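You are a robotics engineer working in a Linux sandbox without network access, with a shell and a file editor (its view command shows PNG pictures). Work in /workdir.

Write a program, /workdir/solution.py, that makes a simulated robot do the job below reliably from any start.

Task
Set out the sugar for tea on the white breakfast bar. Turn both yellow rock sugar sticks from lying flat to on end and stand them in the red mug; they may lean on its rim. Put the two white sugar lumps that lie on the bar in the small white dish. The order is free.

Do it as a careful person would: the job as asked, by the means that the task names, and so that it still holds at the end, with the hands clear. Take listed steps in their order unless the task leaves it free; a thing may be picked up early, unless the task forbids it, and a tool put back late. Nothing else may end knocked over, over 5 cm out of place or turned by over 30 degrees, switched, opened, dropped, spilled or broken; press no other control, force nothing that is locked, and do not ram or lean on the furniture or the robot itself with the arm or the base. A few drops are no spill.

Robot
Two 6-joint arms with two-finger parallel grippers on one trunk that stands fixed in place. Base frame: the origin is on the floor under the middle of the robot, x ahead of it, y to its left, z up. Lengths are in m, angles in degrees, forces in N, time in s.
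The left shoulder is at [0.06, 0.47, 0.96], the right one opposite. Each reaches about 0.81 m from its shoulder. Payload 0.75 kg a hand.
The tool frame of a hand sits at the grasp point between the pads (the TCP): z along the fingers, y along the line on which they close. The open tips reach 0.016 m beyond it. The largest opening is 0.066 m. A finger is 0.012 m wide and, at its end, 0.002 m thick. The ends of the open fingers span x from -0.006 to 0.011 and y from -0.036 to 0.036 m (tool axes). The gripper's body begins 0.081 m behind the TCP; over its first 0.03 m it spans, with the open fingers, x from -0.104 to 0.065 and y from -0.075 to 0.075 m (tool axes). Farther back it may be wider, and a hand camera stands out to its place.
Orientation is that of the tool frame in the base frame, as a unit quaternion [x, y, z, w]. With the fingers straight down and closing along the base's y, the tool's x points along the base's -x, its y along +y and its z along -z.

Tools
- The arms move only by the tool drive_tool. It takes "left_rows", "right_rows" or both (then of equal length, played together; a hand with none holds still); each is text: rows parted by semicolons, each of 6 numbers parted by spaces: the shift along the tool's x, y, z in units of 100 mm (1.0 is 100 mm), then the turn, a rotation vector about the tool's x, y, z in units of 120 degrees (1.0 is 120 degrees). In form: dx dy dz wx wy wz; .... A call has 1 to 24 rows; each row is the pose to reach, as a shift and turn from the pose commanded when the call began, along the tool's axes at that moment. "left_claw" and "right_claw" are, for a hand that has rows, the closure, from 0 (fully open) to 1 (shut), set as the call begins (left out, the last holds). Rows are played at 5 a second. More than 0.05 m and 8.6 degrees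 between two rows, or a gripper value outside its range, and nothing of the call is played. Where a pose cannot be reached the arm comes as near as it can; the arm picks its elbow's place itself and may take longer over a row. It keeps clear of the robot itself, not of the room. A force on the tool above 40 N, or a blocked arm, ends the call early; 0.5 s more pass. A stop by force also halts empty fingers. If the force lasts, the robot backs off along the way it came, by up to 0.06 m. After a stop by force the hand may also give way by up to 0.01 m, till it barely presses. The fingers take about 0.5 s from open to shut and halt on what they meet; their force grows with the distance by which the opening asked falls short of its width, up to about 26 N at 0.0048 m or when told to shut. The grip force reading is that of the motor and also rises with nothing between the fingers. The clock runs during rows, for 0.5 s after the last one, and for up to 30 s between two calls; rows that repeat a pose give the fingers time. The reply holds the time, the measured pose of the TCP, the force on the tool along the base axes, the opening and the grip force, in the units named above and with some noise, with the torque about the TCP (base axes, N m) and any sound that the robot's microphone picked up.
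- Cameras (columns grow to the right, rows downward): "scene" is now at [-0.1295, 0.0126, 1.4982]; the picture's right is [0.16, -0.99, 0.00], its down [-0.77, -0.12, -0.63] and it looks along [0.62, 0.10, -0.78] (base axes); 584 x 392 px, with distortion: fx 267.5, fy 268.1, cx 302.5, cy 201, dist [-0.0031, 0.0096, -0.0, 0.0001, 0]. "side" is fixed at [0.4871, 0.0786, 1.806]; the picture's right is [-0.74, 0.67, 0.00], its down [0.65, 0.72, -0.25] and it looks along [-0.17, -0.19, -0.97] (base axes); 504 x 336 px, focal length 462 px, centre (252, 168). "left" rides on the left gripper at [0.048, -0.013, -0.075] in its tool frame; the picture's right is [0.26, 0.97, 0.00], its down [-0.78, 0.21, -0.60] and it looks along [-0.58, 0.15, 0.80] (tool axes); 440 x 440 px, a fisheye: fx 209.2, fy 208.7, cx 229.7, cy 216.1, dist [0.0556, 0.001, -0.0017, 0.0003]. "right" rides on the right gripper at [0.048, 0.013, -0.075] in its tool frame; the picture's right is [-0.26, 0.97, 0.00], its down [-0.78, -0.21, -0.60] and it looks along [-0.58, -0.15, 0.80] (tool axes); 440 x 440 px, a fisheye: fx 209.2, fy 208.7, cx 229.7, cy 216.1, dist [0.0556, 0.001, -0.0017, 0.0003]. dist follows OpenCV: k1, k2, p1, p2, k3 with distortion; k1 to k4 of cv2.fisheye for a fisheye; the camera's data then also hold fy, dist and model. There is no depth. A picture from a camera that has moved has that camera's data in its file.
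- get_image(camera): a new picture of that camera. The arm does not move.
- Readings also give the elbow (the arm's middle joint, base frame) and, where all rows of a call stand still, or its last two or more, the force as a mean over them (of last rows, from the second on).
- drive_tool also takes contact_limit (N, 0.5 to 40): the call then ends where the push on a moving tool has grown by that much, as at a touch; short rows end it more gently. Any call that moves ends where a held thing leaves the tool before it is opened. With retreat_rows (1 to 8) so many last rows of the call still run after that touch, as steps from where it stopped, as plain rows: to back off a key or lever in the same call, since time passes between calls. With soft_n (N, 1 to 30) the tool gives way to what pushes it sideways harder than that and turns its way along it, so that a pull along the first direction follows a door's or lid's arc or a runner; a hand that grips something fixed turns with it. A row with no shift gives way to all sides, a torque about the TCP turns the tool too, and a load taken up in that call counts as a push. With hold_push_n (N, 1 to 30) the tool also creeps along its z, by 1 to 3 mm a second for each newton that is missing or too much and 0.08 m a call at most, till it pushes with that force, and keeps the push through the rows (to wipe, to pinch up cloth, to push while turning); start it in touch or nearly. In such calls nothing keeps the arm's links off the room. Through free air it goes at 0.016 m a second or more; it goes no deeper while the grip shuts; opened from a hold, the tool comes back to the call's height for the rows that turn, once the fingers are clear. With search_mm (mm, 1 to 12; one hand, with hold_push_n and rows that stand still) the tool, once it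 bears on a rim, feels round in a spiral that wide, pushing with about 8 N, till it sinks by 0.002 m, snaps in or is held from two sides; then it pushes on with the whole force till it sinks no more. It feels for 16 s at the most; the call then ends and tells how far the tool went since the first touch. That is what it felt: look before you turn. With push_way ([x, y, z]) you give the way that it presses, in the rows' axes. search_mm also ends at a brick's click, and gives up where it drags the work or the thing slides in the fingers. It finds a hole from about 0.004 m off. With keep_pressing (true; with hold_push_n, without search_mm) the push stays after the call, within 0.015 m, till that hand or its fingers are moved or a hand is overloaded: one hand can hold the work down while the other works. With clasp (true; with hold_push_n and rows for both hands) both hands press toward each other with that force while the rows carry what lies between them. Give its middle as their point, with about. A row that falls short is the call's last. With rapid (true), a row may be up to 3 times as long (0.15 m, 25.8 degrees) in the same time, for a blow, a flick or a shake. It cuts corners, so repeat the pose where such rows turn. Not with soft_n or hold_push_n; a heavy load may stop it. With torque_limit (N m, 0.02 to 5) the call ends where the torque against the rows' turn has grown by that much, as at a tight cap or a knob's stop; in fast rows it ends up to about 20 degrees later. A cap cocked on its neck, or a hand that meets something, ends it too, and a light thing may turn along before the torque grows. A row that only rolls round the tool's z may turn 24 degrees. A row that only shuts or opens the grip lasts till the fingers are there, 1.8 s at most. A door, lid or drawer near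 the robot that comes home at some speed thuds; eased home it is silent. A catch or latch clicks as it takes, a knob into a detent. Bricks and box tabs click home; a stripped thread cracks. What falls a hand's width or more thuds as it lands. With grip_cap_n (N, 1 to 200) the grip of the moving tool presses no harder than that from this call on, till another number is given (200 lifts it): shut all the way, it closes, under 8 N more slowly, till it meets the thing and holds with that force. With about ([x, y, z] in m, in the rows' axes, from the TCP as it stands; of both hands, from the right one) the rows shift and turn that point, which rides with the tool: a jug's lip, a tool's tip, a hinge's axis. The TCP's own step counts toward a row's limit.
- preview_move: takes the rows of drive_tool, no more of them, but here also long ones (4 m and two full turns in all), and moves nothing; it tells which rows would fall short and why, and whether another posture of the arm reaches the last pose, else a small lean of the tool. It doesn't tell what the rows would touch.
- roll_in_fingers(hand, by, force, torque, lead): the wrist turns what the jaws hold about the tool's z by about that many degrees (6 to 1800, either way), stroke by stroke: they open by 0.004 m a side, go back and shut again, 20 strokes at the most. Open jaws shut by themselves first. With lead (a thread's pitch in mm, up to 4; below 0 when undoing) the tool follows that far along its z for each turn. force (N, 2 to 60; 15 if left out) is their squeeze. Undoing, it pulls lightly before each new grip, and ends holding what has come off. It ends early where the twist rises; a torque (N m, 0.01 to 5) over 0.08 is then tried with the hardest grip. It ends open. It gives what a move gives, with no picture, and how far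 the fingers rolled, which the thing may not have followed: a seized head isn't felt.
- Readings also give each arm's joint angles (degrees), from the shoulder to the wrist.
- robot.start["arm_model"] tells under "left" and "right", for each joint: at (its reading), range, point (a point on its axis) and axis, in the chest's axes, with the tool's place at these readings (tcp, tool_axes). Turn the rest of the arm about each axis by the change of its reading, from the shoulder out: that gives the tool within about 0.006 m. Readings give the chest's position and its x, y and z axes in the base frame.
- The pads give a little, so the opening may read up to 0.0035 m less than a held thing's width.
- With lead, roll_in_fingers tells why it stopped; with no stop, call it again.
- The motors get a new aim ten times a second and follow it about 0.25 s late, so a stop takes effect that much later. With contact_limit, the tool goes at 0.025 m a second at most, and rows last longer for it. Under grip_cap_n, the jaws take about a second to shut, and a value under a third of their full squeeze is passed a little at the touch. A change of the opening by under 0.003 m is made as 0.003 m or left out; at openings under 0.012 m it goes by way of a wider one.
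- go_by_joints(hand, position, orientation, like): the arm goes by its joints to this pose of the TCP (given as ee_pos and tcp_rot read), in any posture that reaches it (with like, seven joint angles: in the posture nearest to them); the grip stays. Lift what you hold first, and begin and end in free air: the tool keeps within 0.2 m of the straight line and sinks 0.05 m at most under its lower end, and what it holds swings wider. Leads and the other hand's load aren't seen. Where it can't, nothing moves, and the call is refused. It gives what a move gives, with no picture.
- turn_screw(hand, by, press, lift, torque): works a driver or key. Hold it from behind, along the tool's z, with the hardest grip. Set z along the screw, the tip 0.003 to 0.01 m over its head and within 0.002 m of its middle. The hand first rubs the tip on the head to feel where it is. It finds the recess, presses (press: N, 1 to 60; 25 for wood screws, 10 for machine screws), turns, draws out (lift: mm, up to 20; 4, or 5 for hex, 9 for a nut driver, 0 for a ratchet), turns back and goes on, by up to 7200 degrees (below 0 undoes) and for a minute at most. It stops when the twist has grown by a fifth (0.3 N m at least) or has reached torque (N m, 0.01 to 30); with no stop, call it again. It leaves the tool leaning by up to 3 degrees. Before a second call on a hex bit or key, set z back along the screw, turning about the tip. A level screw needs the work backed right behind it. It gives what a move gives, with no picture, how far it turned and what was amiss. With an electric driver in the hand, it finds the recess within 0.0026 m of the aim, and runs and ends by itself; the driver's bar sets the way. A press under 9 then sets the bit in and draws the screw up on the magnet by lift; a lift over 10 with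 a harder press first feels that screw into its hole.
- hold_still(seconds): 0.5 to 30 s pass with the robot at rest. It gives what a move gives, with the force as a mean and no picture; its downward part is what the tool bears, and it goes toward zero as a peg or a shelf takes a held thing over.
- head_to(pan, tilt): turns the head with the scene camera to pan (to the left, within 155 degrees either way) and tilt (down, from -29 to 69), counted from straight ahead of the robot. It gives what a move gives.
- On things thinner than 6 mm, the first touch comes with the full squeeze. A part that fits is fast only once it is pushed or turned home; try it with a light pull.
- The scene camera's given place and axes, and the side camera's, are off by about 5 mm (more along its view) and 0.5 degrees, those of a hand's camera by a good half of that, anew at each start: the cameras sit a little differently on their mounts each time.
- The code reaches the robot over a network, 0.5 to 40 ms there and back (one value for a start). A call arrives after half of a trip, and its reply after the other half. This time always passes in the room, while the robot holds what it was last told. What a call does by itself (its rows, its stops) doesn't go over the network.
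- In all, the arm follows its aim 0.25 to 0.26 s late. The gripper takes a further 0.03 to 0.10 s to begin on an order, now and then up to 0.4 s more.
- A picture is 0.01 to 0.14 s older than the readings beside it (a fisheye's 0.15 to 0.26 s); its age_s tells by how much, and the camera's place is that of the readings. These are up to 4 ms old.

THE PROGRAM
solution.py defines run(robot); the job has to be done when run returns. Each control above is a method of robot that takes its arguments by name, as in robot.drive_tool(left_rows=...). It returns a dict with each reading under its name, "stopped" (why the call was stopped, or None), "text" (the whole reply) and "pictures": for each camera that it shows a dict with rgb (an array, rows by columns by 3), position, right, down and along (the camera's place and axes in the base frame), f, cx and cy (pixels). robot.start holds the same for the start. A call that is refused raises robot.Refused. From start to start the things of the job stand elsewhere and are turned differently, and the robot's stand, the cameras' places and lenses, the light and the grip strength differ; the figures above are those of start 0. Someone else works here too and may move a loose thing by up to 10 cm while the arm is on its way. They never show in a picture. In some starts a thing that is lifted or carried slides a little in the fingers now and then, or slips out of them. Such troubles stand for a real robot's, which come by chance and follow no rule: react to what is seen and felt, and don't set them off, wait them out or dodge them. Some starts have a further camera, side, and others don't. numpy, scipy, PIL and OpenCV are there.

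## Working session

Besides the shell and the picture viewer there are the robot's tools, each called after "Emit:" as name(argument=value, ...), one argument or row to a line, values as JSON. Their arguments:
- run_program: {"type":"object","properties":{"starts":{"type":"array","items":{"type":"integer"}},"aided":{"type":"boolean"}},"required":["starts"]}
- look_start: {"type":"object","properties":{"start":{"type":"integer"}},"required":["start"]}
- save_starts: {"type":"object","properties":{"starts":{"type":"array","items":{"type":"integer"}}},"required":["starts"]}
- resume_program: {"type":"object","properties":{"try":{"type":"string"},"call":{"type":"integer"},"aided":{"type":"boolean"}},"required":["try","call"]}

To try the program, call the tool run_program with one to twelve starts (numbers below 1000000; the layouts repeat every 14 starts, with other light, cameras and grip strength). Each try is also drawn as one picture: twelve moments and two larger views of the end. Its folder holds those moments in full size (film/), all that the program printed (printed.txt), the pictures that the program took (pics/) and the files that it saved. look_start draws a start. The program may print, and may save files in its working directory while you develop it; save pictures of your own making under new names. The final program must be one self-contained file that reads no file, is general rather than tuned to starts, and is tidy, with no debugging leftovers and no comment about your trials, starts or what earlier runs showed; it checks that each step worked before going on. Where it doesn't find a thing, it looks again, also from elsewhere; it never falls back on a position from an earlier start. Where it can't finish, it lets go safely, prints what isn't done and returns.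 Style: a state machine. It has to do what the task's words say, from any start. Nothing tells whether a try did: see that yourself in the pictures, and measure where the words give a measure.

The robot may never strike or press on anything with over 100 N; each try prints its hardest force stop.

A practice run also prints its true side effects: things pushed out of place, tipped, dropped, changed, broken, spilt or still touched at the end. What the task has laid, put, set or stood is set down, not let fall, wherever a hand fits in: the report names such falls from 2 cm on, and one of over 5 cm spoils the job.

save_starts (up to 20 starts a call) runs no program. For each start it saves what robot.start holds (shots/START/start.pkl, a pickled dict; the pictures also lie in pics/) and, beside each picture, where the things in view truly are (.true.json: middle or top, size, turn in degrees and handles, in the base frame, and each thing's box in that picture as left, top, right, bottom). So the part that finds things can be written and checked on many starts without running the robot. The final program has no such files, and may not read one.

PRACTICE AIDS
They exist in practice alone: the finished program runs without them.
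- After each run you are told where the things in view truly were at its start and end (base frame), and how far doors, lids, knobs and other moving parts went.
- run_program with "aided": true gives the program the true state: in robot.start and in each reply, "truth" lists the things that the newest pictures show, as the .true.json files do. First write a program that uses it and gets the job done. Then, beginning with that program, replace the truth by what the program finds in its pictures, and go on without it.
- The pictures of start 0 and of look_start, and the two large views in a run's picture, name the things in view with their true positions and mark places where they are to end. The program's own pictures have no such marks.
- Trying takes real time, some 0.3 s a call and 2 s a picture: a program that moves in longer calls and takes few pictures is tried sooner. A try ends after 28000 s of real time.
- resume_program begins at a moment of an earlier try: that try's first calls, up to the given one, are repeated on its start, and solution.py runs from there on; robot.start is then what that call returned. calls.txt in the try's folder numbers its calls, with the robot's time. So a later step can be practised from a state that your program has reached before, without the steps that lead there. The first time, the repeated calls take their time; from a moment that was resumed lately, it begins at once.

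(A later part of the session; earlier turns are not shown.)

```bash
cd /workdir; cat src/b_vision.py
```

```text
# ---------------------------------------------------------------- pictures

def sample(image, uv, how=cv2.INTER_LINEAR):
    """Values of an image at pixel positions of any shape; zero outside."""
    uv = np.asarray(uv, np.float32)
    flat = uv.reshape(-1, uv.shape[-2] if uv.ndim > 2 else 1, 2)
    values = cv2.remap(image, flat[..., 0], flat[..., 1], how)
    return values.reshape(uv.shape[:-1] + image.shape[2:])


def disc(size):
    return cv2.getStructuringElement(cv2.MORPH_ELLIPSE, (size, size))


def redness(rgb):
    return np.maximum(rgb[..., 0] - 2 * rgb[..., 1] + rgb[..., 1:].min(-1), 0) / (rgb[..., 0] + 0.1)


def yellowness(rgb):
    return (rgb[..., :2].min(-1) - rgb[..., 2]) / (rgb[..., 0] + 0.1)


def woodiness(rgb):
    return (rgb[..., 0] - rgb[..., 2]) / (rgb[..., 0] + 0.1) - 0.5 * np.log(rgb.mean(-1))


class View:
    """A picture, with colours relative to the white of the bar, and its camera."""

    def __init__(self, picture, hand=None, posture=None, tool=None, opening=None):
        self.raw, self.hand, self.posture, self.opening = picture["rgb"], hand, posture, opening
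        self.pos = np.array(picture["position"], float)
        u, _, vt = np.linalg.svd(np.array([picture[k] for k in ("right", "down", "along")], float).T)
        self.axes = u @ vt
        self.mount = ((self.pos - tool[0]) @ tool[1], tool[1].T @ self.axes) if tool else (self.pos, self.axes)
        self.held = np.zeros(self.raw.shape[:2], bool)
        self.focal = np.array([picture["f"], picture.get("fy", picture["f"])])
        self.centre = np.array([picture["cx"], picture["cy"]])
        self.fisheye = picture.get("model") == "fisheye"
        self.dist = np.array(picture.get("dist", np.zeros(5)), float)
        pixels = self.raw.reshape(-1, 3)
        paleness = pixels.min(1)
        white = np.median(pixels[paleness >= np.percentile(paleness, 92)], 0)
        self.rgb = (np.maximum(self.raw, 1) / white).astype(np.float32)
        robot = (cv2.blur(self.rgb, (3, 3)).max(2) < 0.27).astype(np.uint8)
        self.clear = 1 - cv2.dilate(robot, disc(5)).astype(np.float32)
        soft = cv2.GaussianBlur(self.rgb, (0, 0), 1.0)
        rough = cv2.morphologyEx(soft.mean(2), cv2.MORPH_GRADIENT, disc(3))
        self.plain = ((np.ptp(soft, axis=2) < 0.11) & (soft.mean(2) > 0.7) & (rough < 0.05)).astype(np.float32)

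    def pixels(self, local):
        x, y, z = np.moveaxis(local, -1, 0)
        k = self.dist
        if self.fisheye:
            r = np.maximum(np.hypot(x, y), 1e-9)
            angle = np.arctan2(r, z)
            gain = angle * np.polyval(np.r_[k[3::-1], 1], angle * angle) / r
            x, y = x * gain, y * gain
        else:
            x, y = x / np.maximum(z, 1e-3), y / np.maximum(z, 1e-3)
            rr = np.minimum(x * x + y * y, 4)
            gain = np.polyval([k[4], k[1], k[0], 1], rr)
            x, y = (x * gain + 2 * k[2] * x * y + k[3] * (rr + 2 * x * x),
                    y * gain + 2 * k[3] * x * y + k[2] * (rr + 2 * y * y))
        return np.stack([x, y], -1) * self.focal + self.centre

    def project(self, points):
        return self.pixels((np.asarray(points) - self.pos) @ self.axes)

    def local_rays(self, uv):
        guess = wanted = (uv - self.centre) / self.focal
        for _ in range(7):
            r = np.maximum(norm(guess), 1e-9)[..., None]
            if self.fisheye:
                ray = np.concatenate([guess / r * np.sin(r), np.cos(r)], -1)
            else:
                ray = at_height(guess, 1.0)
            guess = guess + wanted - (self.pixels(ray) - self.centre) / self.focal
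        return ray

    def on_plane(self, local_rays, z):
        rays = local_rays @ self.axes.T
        return self.pos + rays * (z - self.pos[2]) / rays[..., 2:]

    def grain(self, point):
        """Size of a pixel on a level plane at this point (m)."""
        uv = self.project(point + 0.001 * np.array([[0, 0, 0], [1, 0, 0], [0, 1, 0]]))
        return 0.001 / np.sqrt(abs(np.linalg.det(uv[1:] - uv[0])) + 1e-9)

    def slant(self, point):
        """Tangent of the angle between the vertical and the line of sight."""
        return norm(point[:2] - self.pos[:2]) / max(self.pos[2] - point[2], 1e-3)

    def resolves(self, kind, point):
        """Whether a thing of this kind at this point is in the picture, near and steep enough to measure."""
        uv = self.project(point)
        inside = (uv > 0).all() and (uv < self.raw.shape[1::-1]).all() and (point - self.pos) @ self.axes[:, 2] > 0
        return inside and self.slant(point) < 1.7 and self.grain(point) < (0.0065 if self.hand is None else 0.0025)

    def silhouette(self, points, grow=0):
        """Mask of the convex body with these corners, grown by some pixels."""
        mask = np.zeros(self.clear.shape, np.uint8)
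        uv = np.clip(self.project(points), -4000, 4000)
        cv2.fillConvexPoly(mask, cv2.convexHull(np.round(uv * 8).astype(np.int32)), 1, shift=3)
        return (cv2.dilate(mask, disc(2 * grow + 1)) if grow else mask) > 0


class Top:
    """A square of a level plane, redrawn from a picture as if seen from straight above."""

    def __init__(self, view, centre, half, step, z, hidden=None):
        self.view, self.step, self.z = view, step, z
        count = int(round(half / step))
        self.origin = np.array(centre[:2], float) - count * step
        ticks = np.arange(2 * count + 1) * step
        self.xy = self.origin + np.stack(np.meshgrid(ticks, ticks), -1)
        self.uv = view.project(at_height(self.xy, z))
        self.ok = sample(view.clear if hidden is None else view.clear * ~hidden, self.uv) > 0.99
        self.rgb = np.maximum(sample(view.rgb, self.uv, cv2.INTER_CUBIC), 0.004)
        self.grey, self.plain = np.log(self.rgb.mean(2)), sample(view.plain, self.uv)
        self.grain = view.grain(at_height(centre, z))

    def at(self, image, xy):
        return sample(image.astype(np.float32), (xy - self.origin) / self.step)

    def rays(self, xy):
        return (at_height(xy, self.z) - self.view.pos) @ self.view.axes

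    def around(self, image, inner, outer):
        """For each place, the mean of the image in a ring about it."""
        ticks = np.arange(-round(outer / self.step), round(outer / self.step) + 1) * self.step
        radius = np.hypot(*np.meshgrid(ticks, ticks))
        ring = ((radius >= inner) & (radius < outer)).astype(np.float32)
        return cv2.filter2D(image.astype(np.float32), -1, ring / ring.sum())

    def smooth(self, image, sigma):
        return cv2.GaussianBlur(image.astype(np.float32), (0, 0), sigma / self.step)

    def contrast(self, image, inner, outer, soft):
        """For each place, how much brighter its inner offsets are than its outer ones (-1 to 1)."""
        pad, size = int(np.abs([inner, outer]).max() / self.step) + 2, len(image)
        padded = np.pad(np.where(self.ok, image / soft, np.nan), pad, constant_values=np.nan)

        def shifted(offset):
            i, j = np.round(offset / self.step).astype(int) + pad
            return padded[j:j + size, i:i + size]

        total, seen = np.zeros(image.shape, np.float32), np.zeros(image.shape, np.float32)
        for a, b in zip(inner, outer):
            step = np.tanh(shifted(a) - shifted(b))
            valid = step == step
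            total += np.where(valid, step, 0)
            seen += valid
        return total / np.maximum(seen, 0.6 * len(inner))

    def peaks(self, score, floor, gap, most):
        """The best places of a score map, at least `gap` apart, as (score, row, column)."""
        score, found = score.astype(np.float32), []
        while len(found) < most and score.max() > floor:
            j, i = np.unravel_index(score.argmax(), score.shape)
            found.append((float(score[j, i]), j, i))
            cv2.circle(score, (int(i), int(j)), int(gap / self.step), -9, -1)
        return found

    def edges(self, image, points, normals, reach, floor):
        """Where the image falls most steeply along each normal, and whether that edge is real."""
        pitch = self.step / 2
        ticks = np.arange(-reach, reach + 1e-9, pitch)
        xy = points[:, None] + normals[:, None] * ticks[:, None]
        values, ok = self.at(image, xy), self.at(self.ok, xy) > 0.99
        w = int(np.clip(round(0.7 * self.grain / pitch), 1, len(ticks) // 4))
        fall = np.where(ok[:, :-2 * w] & ok[:, 2 * w:], values[:, :-2 * w] - values[:, 2 * w:], 0)
        k = np.clip(fall.argmax(1), 1, fall.shape[1] - 2)
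        a, b, c = (fall[np.arange(len(k)), k + d] for d in (-1, 0, 1))
        offset = ticks[k + w] + pitch * np.clip((a - c) / np.minimum(2 * (a - 2 * b + c), -1e-9), -1, 1)
        return points + normals * offset[:, None], (b > floor) & (b >= a) & (b >= c) & (a > 0) & (c > 0)


@dataclass
class Sighting:
    """One thing found in one picture. Rays are in the camera's own axes."""
    kind: str
    score: float
    xy: np.ndarray
    grain: float
    centre: np.ndarray
    outline: np.ndarray
    yaw: float = 0.0
    end: np.ndarray = None
    sure: bool = True


def fit_ring(top, image, centre, radius, floor):
    """Middle, radius and edge points of a nearly round outline."""
    angles = np.arange(48) * np.pi / 24
    x = np.r_[centre, radius, 0, 0]

    def radii(x, angle):
        return x[2] + x[3] * np.cos(2 * angle) + x[4] * np.sin(2 * angle)

    def misfit(x, points):
        off = points - x[:2]
        return np.r_[(norm(off) - radii(x, bearing(off))) / (0.6 * top.grain),
                     x[3:] / 0.001, (x[2] - radius) / 0.003]

    for reach in (0.005, 0.003):
        guess = x[:2] + unit(angles) * radii(x, angles)[:, None]
        points, real = top.edges(image, guess, unit(angles), reach + top.grain, floor)
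        points = points[real]
        if len(points) < 12:
            return None
        x = least_squares(misfit, x, loss="cauchy", x_scale=0.001, args=(points,)).x
    return x[:2], x[2], points[np.abs(misfit(x, points)[:-3]) < 2]


RINGS = {  # height, radius, radii compared in the search, contrast scale, least edge
    "mug": (MUG_HEIGHT, MUG_INNER, (0.027, 0.034), 0.2, 0.08),
    "dish": (DISH_HEIGHT, DISH_RIM, (0.0435, 0.0495), 0.03, 0.008),
}


def find_ring(kind, view, centre, half, bar_z, hidden=None, scales=(1.0,)):
    """The mug's or the dish's rim: a pale disc in a red ring, or one brighter than its surround."""
    height, radius, (inner, outer), soft, floor = RINGS[kind]

    def paleness(top):
        return -redness(top.rgb) if kind == "mug" else top.grey

    top = Top(view, centre, half + 0.055, 0.0015, bar_z + height, hidden)
    image, ways = top.smooth(paleness(top), 0.001), unit(np.arange(36) * np.pi / 18)
    scores = np.array([top.contrast(image, ways * inner * s, ways * outer * s, soft) for s in scales])
    red = redness(top.rgb) * top.ok
    if kind == "mug":
        fitting = top.around(red, 0, 0.022) < 0.1
    else:
        fitting = ((top.around(red, 0, 0.05) < 0.04) & (top.around(np.ptp(top.rgb, axis=2) * top.ok, 0, 0.04) < 0.13)
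                   & (top.around(top.plain, 0.055, 0.075) > 0.15) & (top.around(top.ok * top.grey, 0.03, 0.045) > -0.4))
    for score, j, i in top.peaks(scores.max(0) * fitting, 0.3 if kind == "mug" else 0.5, 0.03, 2):
        near = Top(view, top.xy[j, i], 0.07, 0.0007, top.z, hidden)
        fit = fit_ring(near, near.smooth(paleness(near), 0.4 * near.grain), top.xy[j, i],
                       radius * scales[scores[:, j, i].argmax()], floor)
        if fit and len(fit[2]) >= 14:
            sure = score > (0.36 if kind == "mug" else 0.62) and len(fit[2]) >= 20
            return [Sighting(kind, score, fit[0], near.grain, near.rays(fit[0]), near.rays(fit[2]), sure=sure)]
    return []


def rectangle(yaw, half_x, half_y, along):
    """Points on the four sides of a rectangle and their outward normals."""
    normals = np.repeat(np.array([[1.0, 0], [0, 1], [-1, 0], [0, -1]]), len(along), 0)
    points = (normals + np.tile(along, 4)[:, None] * normals[:, ::-1] * [-1, 1]) * [half_x, half_y]
    turn = rot(2, yaw)[:2, :2].T
    return points @ turn, normals @ turn


def fit_lump(view, centre, yaw, z, score, hidden):
    top = Top(view, centre, 0.025, 0.0004, z, hidden)
    image, along = top.smooth(top.grey, 0.5 * top.grain), np.linspace(-0.7, 0.7, 7)
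    x = np.r_[centre, yaw, LUMP_SIDE / 2, LUMP_SIDE / 2]

    def misfit(x, found, real):
        points, normals = rectangle(*x[2:], along)
        off = ((found - points - x[:2]) * normals).sum(1)[real]
        return np.r_[off / (0.5 * top.grain), (x[3:] - LUMP_SIDE / 2) / 0.001]

    for reach in (0.003, 0.002):
        points, normals = rectangle(*x[2:], along)
        edge = top.edges(image, points + x[:2], normals, reach + top.grain, 0.008)
        x = least_squares(misfit, x, loss="cauchy", x_scale=[0.001, 0.001, 0.1, 0.001, 0.001], args=edge).x
    corners = x[:2] + rectangle(*x[2:], np.ones(1))[0]
    whole = (np.abs(misfit(x, *edge)[:-2]) < 2).sum() >= 20
    return Sighting("lump", score, x[:2], top.grain, top.rays(x[:2]), top.rays(corners), x[2],
                    sure=whole and score > 0.6)


def find_lumps(view, centre, half, floor_z, hidden=None):
    """Top faces of lumps: white squares, brighter than their sides and their shadow."""
    top = Top(view, centre, half + 0.015, 0.00125, floor_z + LUMP_HEIGHT, hidden)
    image, gap = top.smooth(top.grey, 0.0008), np.clip(0.9 * top.grain, 0.0025, 0.0035)
    yaws, scores = np.arange(6) * np.pi / 12, []
    for yaw in yaws:
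        points, normals = rectangle(yaw, LUMP_SIDE / 2, LUMP_SIDE / 2, np.array([-0.55, 0, 0.55]))
        sides = np.array([top.contrast(image, p - n * gap, p + n * gap, 0.05)
                          for p, n in zip(points.reshape(4, 3, 2), normals.reshape(4, 3, 2))])
        scores.append((sides.mean(0) + sides.min(0)) / 2)
    scores = np.array(scores)
    white = (top.smooth(np.ptp(top.rgb, axis=2), 0.003) < 0.12) & (top.smooth(top.grey, 0.003) > -0.22)
    white &= (cv2.erode(top.ok.astype(np.uint8), disc(17)) > 0) & (top.around(top.plain, 0.017, 0.036) > 0.25)
    white &= top.around(redness(top.rgb) * top.ok, 0, 0.025) < 0.02
    return [fit_lump(view, top.xy[j, i], yaws[scores[:, j, i].argmax()], top.z, score, hidden)
            for score, j, i in top.peaks(scores.max(0) * white, 0.5, 0.014, 4)]


def ridge(top, wood, points, across):
    """How much more like wood the points are than what lies to either side (-1 to 1)."""
    gap = across * max(0.004, 1.5 * top.grain)
    sides = np.maximum(top.at(wood, points + gap), top.at(wood, points - gap))
    return np.tanh((top.at(wood, points) - sides) / 0.07) * (top.at(top.ok, points) > 0.99)


def fit_stick(view, centre, axis, z, whole, hidden):
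    """Find the handle of the sugar at `centre`; yaw points from the sugar to the handle."""
    top = Top(view, centre, HANDLE_END + 0.02, 0.0006, z, hidden)
    wood = top.smooth(woodiness(top.rgb), 0.0007)
    stations = np.arange(0.042, HANDLE_END - 0.004, 0.003)
    yaw, shift = grid(axis + np.r_[-10:10.1:0.7, 170:190.1:0.7] * DEG, np.arange(-3, 3.1) * 0.001)
    across = unit(yaw + np.pi / 2)[:, None]
    lines = centre + unit(yaw)[:, None] * stations[:, None] + across * shift[:, None, None]
    marks = ridge(top, wood, lines, across)
    scores = marks.mean(1) - 20 * np.abs(shift)
    best = scores.argmax()
    rival = scores[np.cos(yaw - yaw[best]) < 0].max()
    points, sideways = lines[best][marks[best] > 0.3], across[best, 0]
    ticks = np.linspace(-1, 1, 17) * max(0.004, 1.5 * top.grain)
    if len(points):
        weight = top.at(wood, points[:, None] + sideways * ticks[:, None])
        weight = np.maximum(weight - weight[:, [0, -1]].max(1, keepdims=True), 1e-6)
        points = points + sideways * (weight @ ticks / weight.sum(1))[:, None]
    beyond = lines[best][-1] + unit(yaw[best]) * np.arange(-0.012, 0.02, 0.0005)[:, None]
    profile = ridge(top, wood, beyond, sideways)
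    half_level = np.median(profile[:12]) / 2
    cut = np.cumsum(profile - half_level).argmax()
    crisp = (half_level > 0.25 and 8 < cut < len(profile) - 10 and profile[cut + 6:].max() < half_level
             and top.at(top.ok, beyond).min() > 0.99)
    return Sighting("stick", scores[best], centre, top.grain, top.rays(centre),
                    top.rays(points), yaw[best], top.rays(beyond[cut]) if crisp else None,
                    sure=whole and scores[best] - max(rival, 0) > 0.12)


def sugar_mask(rgb):
    return (yellowness(rgb) > 0.23) & (rgb[..., 0] > 0.35) & (rgb[..., 0] > rgb[..., 1])


def split_sugar(points):
    """The points of one yellow patch, parted in two where it holds two sticks."""
    def bar_of(points):
        angle = np.arange(36) * 5 * DEG
        along, across = points @ unit(angle).T, points @ unit(angle + np.pi / 2).T
        options = []
        for k, side, end in itertools.product(range(36), (1, -1), (1, -1)):
            strip = side * across[:, k] > (side * across[:, k]).max() - SUGAR_SIDE - 0.002
            options.append(strip & (end * along[:, k] > (end * along[strip, k]).max() - SUGAR_LENGTH - 0.004))
        return max(options, key=np.sum)

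    first = bar_of(points)
    rest = points[~first]
    return [points[first], rest[bar_of(rest)]] if len(rest) > 0.55 * first.sum() else [points]


def find_sticks(view, centre, half, bar_z, hidden=None):
    """Sticks that lie flat: a yellow bar with a thin handle in line with it."""
    top = Top(view, centre, half + 0.04, 0.001, bar_z + SUGAR_SIDE / 2, hidden)
    mask = (sugar_mask(top.smooth(top.rgb, 0.001)) & top.ok).astype(np.uint8)
    mask = cv2.morphologyEx(cv2.morphologyEx(mask, cv2.MORPH_CLOSE, disc(11)), cv2.MORPH_OPEN, disc(9))
    count, labels, stats, _ = cv2.connectedComponentsWithStats(mask)
    found = []
    for label in 1 + np.flatnonzero((stats[1:, 4] > 500) & (stats[1:, 4] < 4500)):
        patch = labels == label
        rim, around = (cv2.dilate(patch.astype(np.uint8), disc(d)).astype(bool) & ~patch for d in (5, 25))
        pale = (np.ptp(top.rgb[around], axis=1) < 0.2) & (top.grey[around] > -0.55)
        if pale.mean() < 0.35:
            continue
        for points in split_sugar(top.xy[patch]) if stats[label, 4] > 1700 else [top.xy[patch]]:
            spread, ways = np.linalg.eigh(np.cov(points.T))
            width, length = np.sqrt(12 * spread)
            if 0.05 < length < 0.085 and width < 0.034:
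                whole = top.ok[rim].mean() > 0.9
                found.append(fit_stick(view, points.mean(0), bearing(ways[:, 1]), top.z, whole, hidden))
    return found


def find_bar(view, centre, half, bar_z):
    """Outline of the largest plain white stretch, or None."""
    top = Top(view, centre, half, 0.003, bar_z)
    plain = (top.plain > 0.9).astype(np.uint8)
    broad = cv2.morphologyEx(plain, cv2.MORPH_OPEN, disc(11)) > 0
    if not broad.any():
        return None
    labels = cv2.connectedComponents(cv2.morphologyEx(plain, cv2.MORPH_CLOSE, disc(7)))[1]
    bar = broad & (labels == np.bincount(labels[broad]).argmax())
    return cv2.convexHull(top.xy[bar].astype(np.float32))[:, 0]


def fingertip_edges(opening):
    """Points along the three edges that outline each fingertip for the hand's own camera."""
    y = opening / 2 + 0.0006
    corners = np.array([[0.0124, y + 0.0112, -0.004], [TIP_X[1], y - 0.0003, TIP_Z],
                        [-0.0017, y, TIP_Z], [-0.0052, y, -0.004]])
    t = np.linspace(0.15, 0.85, 7)[:, None]
    edges = corners[:-1, None] * (1 - t) + corners[1:, None] * t
    return np.array([edges, edges * [1, -1, 1]])


def locate_camera(view, mount_pos, mount_axes, opening):
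    """The hand camera's true place on the gripper, from where the fingertips show; or None."""
    edges = fingertip_edges(opening)

    def seen_from(pos):
        return view.pixels((edges - pos[..., None, None, None, :]) @ mount_axes)

    uv = seen_from(mount_pos)
    normals = (uv[:, :, -1:] - uv[:, :, :1])[..., ::-1] * [1, -1]
    outward = np.sign((normals * (uv - uv.mean((1, 2), keepdims=True))).sum(-1))
    normals = normals * (outward / norm(normals))[..., None]
    grey = view.rgb.mean(2)
    options = mount_pos + box_corners(*[np.arange(-10, 10.1, 1.25) * 0.001] * 3)
    uv, light = seen_from(options).reshape(len(options), -1, 2), np.log(grey + 0.1)
    gap = 2.5 * normals.reshape(-1, 2)
    pos = options[np.tanh(sample(light, uv + gap) - sample(light, uv - gap)).sum(1).argmax()]
    ticks = np.arange(-4, 4.01, 0.25)

    def misfit(pos, found, real):
        return np.r_[((found - seen_from(pos)) * normals).sum(-1)[real] / 0.35, (pos - mount_pos) / 0.005]

    for _ in range(2):
        uv = seen_from(pos)
        profile = sample(grey, uv[..., None, :] + normals[..., None, :] * ticks[:, None])
        rise = profile[..., 6:] - profile[..., :-6]
        weight = np.maximum(rise - rise.max(-1, keepdims=True) / 2, 1e-9)
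        edge = uv + normals * (weight @ ticks[3:-3] / weight.sum(-1))[..., None], rise.max(-1) > 0.25
        pos = least_squares(misfit, pos, loss="cauchy", x_scale=0.001, args=edge).x
    return pos if (np.abs(misfit(pos, *edge)[:-3]) < 3).sum() >= 35 else None
```

```bash
cd /workdir; cat src/c_world.py src/d_arm.py
```

```text
# ---------------------------------------------------------------- the map

HANDS = ("left", "right")
BAR_HEIGHT = 0.895
WORK_CENTRE, WORK_HALF = np.array([0.52, 0.0]), 0.40
LEVELS = {"mug": MUG_HEIGHT, "dish": DISH_HEIGHT, "lump": LUMP_HEIGHT, "stick": SUGAR_SIDE / 2}
MIDDLE_HEIGHT = {"lump": LUMP_HEIGHT / 2, "stick": SUGAR_SIDE / 2}
HANDLE_WAYS = np.arange(36) * 10 * DEG

# Layout of the filter's state. An arm has joint offsets, flex and passing errors; a camera, a shift and a turn.
ARM_SLOT, CAMERA_SLOT = {"left": 0, "right": 16}, {"left": 32, "right": 38, None: 44}
BAR_SLOT, THING_SLOT = 50, 51
PASSING_SIGMA = np.array([0.06, 0.1, 0.1, 0.2, 0.2, 0.2]) * DEG
ARM_SIGMA = np.r_[np.array([0.6, 0.8, 0.9, 2.2, 1.7, 3.5, 1.0, 1.5, 4.0, 4.0]) * DEG, PASSING_SIGMA]
HAND_CAMERA_SIGMA = np.r_[[0.003] * 3, [0.3 * DEG] * 3]
HEAD_CAMERA_SIGMA = np.r_[0.005, 0.005, 0.008, [0.5 * DEG] * 3]
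BAR_SIGMA = 0.0015


@dataclass(eq=False)
class Thing:
    """`place` is lost, bar, hand or home; at home, `rest` holds its points from the vessel's foot."""
    kind: str
    slot: int
    place: str = "lost"
    rest: np.ndarray = None
    failures: int = 0


def jacobian(function, x, step=1e-5):
    value = function(x)
    return value, np.stack([(function(x + d) - value) / step for d in step * np.eye(len(x))], -1)


def circle(centre, radius, count=16):
    return centre + at_height(radius * unit(np.arange(count) * 2 * np.pi / count), 0.0)


class World:
    """Kalman filter over the things' places, the bar's height and the errors of arms and cameras."""

    def __init__(self, chains):
        self.chains = chains
        kinds = ("mug", "dish", "lump", "lump", "stick", "stick")
        self.things = [Thing(kind, THING_SLOT + 3 * i) for i, kind in enumerate(kinds)]
        self.mug, self.dish, self.pieces = self.things[0], self.things[1], self.things[2:]
        sigma = np.r_[ARM_SIGMA, ARM_SIGMA, HAND_CAMERA_SIGMA, HAND_CAMERA_SIGMA, HEAD_CAMERA_SIGMA,
                      BAR_SIGMA, np.zeros(3 * len(kinds))]
        self.x, self.cov = np.zeros(len(sigma)), np.diag(sigma ** 2)
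        self.x[BAR_SLOT] = BAR_HEIGHT
        self.last_posture, self.located = {}, set()
        self.handle_doubt = np.zeros(len(HANDLE_WAYS))
        self.outline = None

    @property
    def bar_z(self):
        return self.x[BAR_SLOT]

    def xy(self, thing):
        return self.x[thing.slot:thing.slot + 2].copy()

    def yaw(self, thing):
        return self.x[thing.slot + 2]

    def foot(self, thing):
        return at_height(self.xy(thing), self.bar_z)

    def frame(self, piece):
        return self.foot(piece) + UP * MIDDLE_HEIGHT[piece.kind], rot(2, self.yaw(piece))

    def vessel(self, piece):
        return self.mug if piece.kind == "stick" else self.dish

    def placed(self, kind=None, place="bar"):
        return [t for t in self.things if t.place == place and kind in (None, t.kind)]

    def stick_points(self, stick):
        """Sugar end, neck and handle end of a stick that lies on the bar or stands in the mug."""
        if stick.place == "home":
            return self.foot(self.mug) + stick.rest
        along = np.array([-SUGAR_LENGTH / 2, SUGAR_LENGTH / 2, HANDLE_END])[:, None]
        return at_height(self.xy(stick) + unit(self.yaw(stick)) * along, self.bar_z + SUGAR_SIDE / 2)

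    def middle(self, thing):
        if thing.kind == "stick":
            return self.stick_points(thing)[::2].mean(0)
        if thing.place == "home":
            return self.foot(self.dish) + thing.rest
        return self.foot(thing) + UP * LEVELS[thing.kind] / 2

    def marks(self, thing):
        """The points that a picture has to show for a thing on the bar to be measured."""
        level = self.foot(thing) + UP * LEVELS[thing.kind]
        if thing.kind == "stick":
            outline = box_corners([-0.037, 0, 0.037], [-0.014, 0.014], [0])
            return carried(level, rot(2, self.yaw(thing)), np.r_[outline, [[0.05, 0, 0], [0.07, 0, 0]]])
        return circle(level, {"mug": MUG_INNER, "dish": DISH_RIM, "lump": 0.018}[thing.kind], 12)

    def handle_points(self, ways):
        shape = np.stack([MUG_HANDLE[:, 0], 0 * MUG_HANDLE[:, 0], MUG_HANDLE[:, 1]], -1)
        return carried(self.foot(self.mug), rot(2, ways), shape)

    def handle_ways(self):
        return HANDLE_WAYS[self.handle_doubt < self.handle_doubt.min() + 0.45]

    def margin_on_bar(self, xy):
        """How far inside the bar's outline these places lie (m)."""
        edges = np.roll(self.outline, -1, 0) - self.outline
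        inward = edges[:, ::-1] * [-1, 1] / norm(edges)[:, None]
        return ((np.asarray(xy)[..., None, :2] - self.outline) * inward).sum(-1).min(-1)

    def joint_error(self, hand, q, x=None):
        """True joint angles less read ones."""
        own = (self.x if x is None else x)[ARM_SLOT[hand]:]
        error = np.zeros_like(q) + own[:6] + own[10:16]
        error[..., 1:5] += own[6:10] * self.chains[hand].load(q)
        return error

    def mount(self, view, x):
        """The camera's true pose on what carries it, under the state x."""
        error, (pos, axes) = x[CAMERA_SLOT[view.hand]:][:6], view.mount
        return pos + axes @ error[:3], axes @ Rotation.from_rotvec(error[3:]).as_matrix()

    def set_camera(self, view, x):
        """Give the view the pose that its camera has under the state x."""
        view.pos, view.axes = self.mount(view, x)
        if view.hand is not None:
            pos, axes = self.chains[view.hand].pose(view.posture + self.joint_error(view.hand, view.posture, x))
            view.pos, view.axes = pos + axes @ view.pos, axes @ view.axes

    def loosen(self, slots, sigma, keep=0.0):
        """Forget all but the share `keep` of what is known about these entries."""
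        self.x[slots] *= keep
        self.cov[slots] *= keep
        self.cov[:, slots] *= keep
        self.cov[slots, slots] += (1 - keep ** 2) * np.square(sigma)

    def put(self, thing, xy, yaw=0.0, sigma=0.02):
        """Enter a thing anew. For mug and dish the third entry corrects the radius."""
        ring = thing.kind in RINGS
        self.loosen(thing.slot + np.arange(3), [sigma, sigma, 0.0004 if ring else 0.3])
        self.x[thing.slot:thing.slot + 3] = *xy[:2], 0.0 if ring else yaw
        thing.place = "bar"
        if thing is self.mug:
            self.handle_doubt[:] = 0

    def absorb(self, misfit):
        """Iterated update on residuals in standard deviations; outliers weigh less."""
        x = self.x
        for turn in range(4):
            r, slope = jacobian(misfit, x)
            weight = 1 / np.hypot(1, r / 2.5) if turn else np.ones(len(r))
            r, slope = r * weight, slope * weight[:, None]
            gain = np.linalg.solve(slope @ self.cov @ slope.T + np.eye(len(r)), slope @ self.cov).T
            x = self.x - gain @ (r + slope @ (self.x - x))
        cov = self.cov - gain @ slope @ self.cov
        self.x, self.cov = x, (cov + cov.T) / 2

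    def misfit(self, view, pairs, x):
        self.set_camera(view, x)
        parts = []
        for thing, seen in pairs:
            xy, third, z = x[thing.slot:thing.slot + 2], x[thing.slot + 2], x[BAR_SLOT] + LEVELS[thing.kind]
            centre, outline = (view.on_plane(rays, z)[..., :2] - xy for rays in (seen.centre, seen.outline))
            if thing.kind in RINGS:
                sigma = (0.0002 + 0.3 * seen.grain) * np.sqrt(len(outline) / 6)
                parts.append((norm(outline) - RINGS[thing.kind][1] - third) / sigma)
            elif thing.kind == "lump":
                turn = wrap(bearing(outline[0] - outline[1]) - third, np.pi / 2)
                parts += [centre / (0.0003 + 0.4 * seen.grain), [turn / (0.03 + 60 * seen.grain)]]
            else:
                sigma = (0.0003 + 0.3 * seen.grain) * np.sqrt(len(outline) / 2 + 1)
                parts += [centre / (0.0008 + 0.6 * seen.grain + 0.001 * view.slant(at_height(seen.xy, z))),
                          outline @ unit(third + np.pi / 2) / sigma]
                if seen.end is not None:
                    length = (view.on_plane(seen.end, z)[:2] - xy) @ unit(third)
                    parts.append([(length - HANDLE_END) / (0.001 + seen.grain)])
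        return np.concatenate(parts)

    def innovation(self, view, things, rays):
        """How far these rays miss the things' middles, and the covariance of that."""
        def miss(x):
            self.set_camera(view, x)
            return np.concatenate([view.on_plane(ray, x[BAR_SLOT] + LEVELS[t.kind])[:2] - x[t.slot:t.slot + 2]
                                   for t, ray in zip(things, rays)])

        r, slope = jacobian(miss, self.x)
        self.set_camera(view, self.x)
        return r, slope @ self.cov @ slope.T

    def body(self, thing):
        """Convex parts that make up a thing, each as a set of points."""
        if thing.kind == "stick":
            end, neck, tip = self.stick_points(thing)
            cube = box_corners(*[[-1, 1]] * 3)
            return [np.r_[end + 0.008 * cube, neck + 0.008 * cube], np.r_[neck + 0.002 * cube, tip + 0.002 * cube]]
        foot = self.foot(thing)
        if thing is self.mug:
            return [np.r_[circle(foot, MUG_OUTER), circle(foot + UP * MUG_HEIGHT, MUG_OUTER)]]
        return [np.r_[circle(foot, DISH_FLAT + 0.004), circle(foot + UP * DISH_HEIGHT, DISH_RIM)]]

    def hidden(self, view, kind):
        """Pixels in which another thing shows rather than one of this kind."""
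        covers = {"mug": [], "dish": self.placed("mug"), "stick": self.placed("mug"),
                  "lump": self.placed("mug") + self.placed("dish")}[kind]
        mask = view.held.copy()
        for thing in covers + self.placed("stick", "home") * (kind != "mug"):
            for part in self.body(thing):
                mask |= view.silhouette(part, 2)
        return mask

    def detect(self, view, kind, centre, half, scales=(1.0,)):
        hidden = self.hidden(view, kind)
        if kind in RINGS:
            found = find_ring(kind, view, centre, half, self.bar_z, hidden, scales)
        else:
            found = (find_lumps if kind == "lump" else find_sticks)(view, centre, half, self.bar_z, hidden)
        return [s for s in found if s.sure and view.resolves(kind, at_height(s.xy, self.bar_z + LEVELS[kind]))]

    def in_view(self, view, thing):
        """Whether the thing would have to show in this picture if it were where the map has it."""
        marks = self.marks(thing)
        free = sample(view.clear * ~self.hidden(view, thing.kind), view.project(marks))
        return view.resolves(thing.kind, marks.mean(0)) and free.mean() > (0.7 if thing.kind in RINGS else 0.95)

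    def match(self, view):
        """The largest set of sightings near the things' places that one camera pose explains."""
        options, rough = [], False
        for thing in self.placed():
            middle = self.foot(thing) + UP * LEVELS[thing.kind]
            if not view.resolves(thing.kind, middle):
                continue
            spread = np.sqrt(self.innovation(view, [thing], [(middle - view.pos) @ view.axes])[1].trace())
            rough |= spread > 0.008
            found = self.detect(view, thing.kind, middle[:2], min(0.008 + 2.5 * spread, 0.07),
                                (0.9, 0.95, 1.0, 1.05, 1.1) if spread > 0.008 else (1.0,))
            options += [(thing, seen) for seen in sorted(found, key=lambda s: norm(s.xy - middle[:2]))[:2]
                        if thing.kind != "stick" or np.cos(seen.yaw - self.yaw(thing)) > 0.95]
        if not options:
            return [], False
        r, cov = self.innovation(view, [t for t, _ in options], [s.centre for _, s in options])
        cov += np.diag(np.repeat([0.001 + 0.6 * s.grain + 0.002 * (t.kind == "stick") for t, s in options], 2) ** 2)

        def merit(chosen):
            pairs = itertools.combinations([options[i] for i in chosen], 2)
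            if any(a is b or (a.kind == b.kind and norm(s.xy - t.xy) < 0.008) for (a, s), (b, t) in pairs):
                return -np.inf
            rows = np.array([2 * i + k for i in chosen for k in (0, 1)], int)
            return 16 * len(chosen) - r[rows] @ np.linalg.solve(cov[np.ix_(rows, rows)], r[rows])

        subsets = (c for n in range(7) for c in itertools.combinations(range(len(options)), n))
        return [options[i] for i in max(subsets, key=merit)], rough

    def discover(self, view, seen):
        """Enter sightings that no known thing explains as things that were lost or have moved."""
        moved = []
        for kind in LEVELS:
            wanted = [t for t in self.things if t.kind == kind and t not in seen and (
                t.place == "lost" or (t.place == "bar" and (kind != "lump" or self.in_view(view, t))))]
            if not wanted:
                continue
            centre, half = WORK_CENTRE, WORK_HALF
            if view.hand is not None:
                centre, half = view.pos[:2] + view.axes[:2, 2] * 0.1, 0.22
            for found in sorted(self.detect(view, kind, centre, half), key=lambda s: -s.score):
                others = [t for t in self.placed(kind) if t not in wanted]
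                explained = any(norm(self.xy(t) - found.xy) < 0.013 for t in others)
                if wanted and not explained and self.margin_on_bar(found.xy) > -0.02:
                    thing = min(wanted, key=lambda t: norm(self.xy(t) - found.xy) if t.place == "bar" else 0.13)
                    wanted.remove(thing)
                    self.put(thing, found.xy, found.yaw)
                    self.absorb(lambda x: self.misfit(view, [(thing, found)], x))
                    self.set_camera(view, self.x)
                    moved.append(thing)
        return moved

    def carve_handle(self, view):
        """Rule out the ways in which the mug's handle would show where nothing red is."""
        uv = view.project(self.handle_points(HANDLE_WAYS))
        red = cv2.dilate((redness(view.rgb) > 0.2).astype(np.float32), disc(5))
        free = view.clear * ~self.hidden(view, "dish")
        self.handle_doubt += (sample(free * (1 - red), uv) > 0.5).mean(1)

    def locate(self, view):
        """Tie a hand's camera to its fingertips."""
        place = locate_camera(view, *view.mount, view.opening)
        if place is not None:
            tips = (FINGERTIPS - place) @ view.mount[1]

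            def misfit(x):
                pos, axes = self.mount(view, x)
                return (pos + axes @ tips - FINGERTIPS) / [0.0005, 0.0004, 0.0007]

            self.absorb(misfit)
            self.located.add(view.hand)

    def observe(self, view):
        """Refine the map with one picture; returns the things seen and those found somewhere new."""
        if view.hand is not None:
            slot = ARM_SLOT[view.hand]
            travel = norm(view.posture - self.last_posture.get(view.hand, np.inf))
            self.loosen(slot + np.arange(10, 16), PASSING_SIGMA, 0.97 * np.exp(-travel / (60 * DEG)))
            self.last_posture[view.hand] = view.posture
            if view.opening > MAX_OPENING - 0.002 and view.hand not in self.located:
                self.locate(view)
        self.set_camera(view, self.x)
        prior = self.x, self.cov
        for _ in range(2):
            pairs, rough = self.match(view)
            if pairs:
                self.x, self.cov = prior
                self.absorb(lambda x: self.misfit(view, pairs, x))
                self.set_camera(view, self.x)
            if not rough:
                break
        seen = [thing for thing, _ in pairs]
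        moved = self.discover(view, seen) if seen or view.hand is None or not rough else []
        if self.mug in seen + moved:
            self.carve_handle(view)
        return seen + moved, moved

# ---------------------------------------------------------------- the arms

BRISK, EASY, SLOW = (0.03, 6 * DEG), (0.018, 5 * DEG), (0.006, 2 * DEG)  # shift and turn of one row
FRICTION = np.array([0.12, 0.9, 0.3, 0.15, 0.15, 0.15]) * DEG  # how far each joint trails its command
SHOULDER_SAG, SHOULDER_BALANCE = 4.0 * DEG, 0.33  # per metre of lever arm, and the lever with none


class Halted(Exception):
    """A move ended before its last row."""


def turn_between(a, b):
    return Rotation.from_matrix(b @ np.swapaxes(a, -1, -2)).as_rotvec()


class Arm:
    """Moves one arm. Postures and poses passed in and out are true ones, as the map reckons them."""

    def __init__(self, robot, world, hand):
        self.robot, self.world, self.hand, self.chain = robot, world, hand, world.chains[hand]
        self.take(robot.start)
        self.command = self.read_pose
        self.way, self.trim = np.zeros(6), np.zeros(6)
        self.mount = View(robot.start["pictures"][hand], tool=self.read_pose).mount

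    def take(self, reply):
        def reading(name):
            return np.array(reply[f"{self.hand}_{name}"], float)

        self.read_pose = reading("ee_pos"), Rotation.from_quat(reading("tcp_rot")).as_matrix()
        coarse = np.delete(reading("joint angles"), 2) * DEG
        fine = self.chain.joints(*self.read_pose, coarse)
        self.read = fine if np.abs(fine - coarse).max() < 3 * DEG else coarse
        self.opening = float(reading("grip_width"))

    @property
    def posture(self):
        return self.read + self.world.joint_error(self.hand, self.read)

    @property
    def pose(self):
        return self.chain.pose(self.posture)

    def picture(self):
        picture = self.robot.get_image(camera=self.hand)["pictures"][self.hand]
        return View(picture, self.hand, self.read, self.read_pose, self.opening)

    def play(self, poses, **options):
        """Send commanded poses as rows. After a stop the command is set anew and Halted raised."""
        for first in range(0, len(poses), 24):
            (pos, axes), part = self.command, poses[first:first + 24]
            rows = [np.r_[(p - pos) @ axes * 10, turn_between(axes, a) @ axes / (120 * DEG)] for p, a in part]
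            text = ";".join(" ".join(f"{value:.5f}" for value in row) for row in rows)
            reply = self.robot.drive_tool(**{f"{self.hand}_rows": text}, **options)
            self.take(reply)
            self.command = part[-1]
            astray = (norm(self.read_pose[0] - self.command[0]) > 0.04
                      or norm(turn_between(self.read_pose[1], self.command[1])) > 8 * DEG)
            if reply["stopped"] or astray:
                self.resume()
                raise Halted(reply["stopped"] or "the arm fell short")

    def resume(self):
        self.command = pos, axes = self.read_pose
        self.way[:] = 0
        self.take(self.robot.go_by_joints(hand=self.hand, position=pos.tolist(), like=np.insert(
            self.read / DEG, 2, 0).tolist(), orientation=Rotation.from_matrix(axes).as_quat().tolist()))

    def aim(self, posture):
        """The command that brings the joints to rest at this posture, given the way they last moved."""
        command = posture - self.world.joint_error(self.hand, posture) + self.trim + FRICTION * self.way
        command[1] -= SHOULDER_SAG * (self.chain.load(posture)[0] - SHOULDER_BALANCE)
        return self.chain.pose(command)

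    def claw(self, opening):
        return {} if opening is None else {f"{self.hand}_claw": float(np.clip(1 - opening / MAX_OPENING, 0, 1))}

    def follow(self, path, pace, opening=None, rest=2):
        """Run through a dense path of postures, easing in and out, and come to rest."""
        pos, axes = self.chain.pose(path)
        steps = np.max([norm(np.diff(pos, axis=0)) / pace[0], norm(turn_between(axes[:-1], axes[1:])) / pace[1],
                        np.abs(np.diff(path, axis=0)).max(1) / (1.5 * pace[1])], 0)
        length = np.r_[0, np.cumsum(steps + 1e-9)]
        count = int(length[-1] + 2.3)
        speed = np.minimum(np.minimum(np.arange(count) + 1, count - np.arange(count)) * 0.35, 1)
        poses, last = [], path[0]
        for station in np.cumsum(speed) / speed.sum() * length[-1]:
            posture = np.array([np.interp(station, length, column) for column in path.T])
            self.way = np.clip(self.way + (posture - last) / (0.25 * DEG), -1, 1)
            poses.append(self.aim(posture))
            last = posture
        self.play(poses + poses[-1:] * rest, **self.claw(opening))
        if rest:
            self.trim = np.clip(self.trim + 0.6 * (path[-1] - self.posture), -DEG, DEG)

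    def settle(self, pos, axes, within=0.0012):
        """Take out what is left of the error, sparing the shoulder, which sticks; returns the rest."""
        for _ in range(4):
            now = self.pose
            if norm(now[0] - pos) < within:
                break

            def error(q):
                there = self.chain.pose(q)
                return np.r_[(there[0] - pos) / 0.0005, turn_between(axes, there[1]) / DEG]

            r, slope = jacobian(error, self.posture)
            reluctance = np.diag(1 / (np.array([3, 0.25, 1, 2, 2, 3]) * DEG) ** 2)
            change = -np.linalg.solve(slope.T @ slope + reluctance, slope.T @ r)
            way = np.where(np.abs(change) > 0.2 * FRICTION, np.sign(change), self.way)
            command = self.chain.joints(*self.command, self.read) + change + 0.7 * FRICTION * (way - self.way)
            self.way = way
            self.play([self.chain.pose(command)] * 2)
        return norm(self.pose[0] - pos)

    def grip(self, opening, rows=3, **options):
        self.play([self.command] * rows, **self.claw(opening), **options)
```

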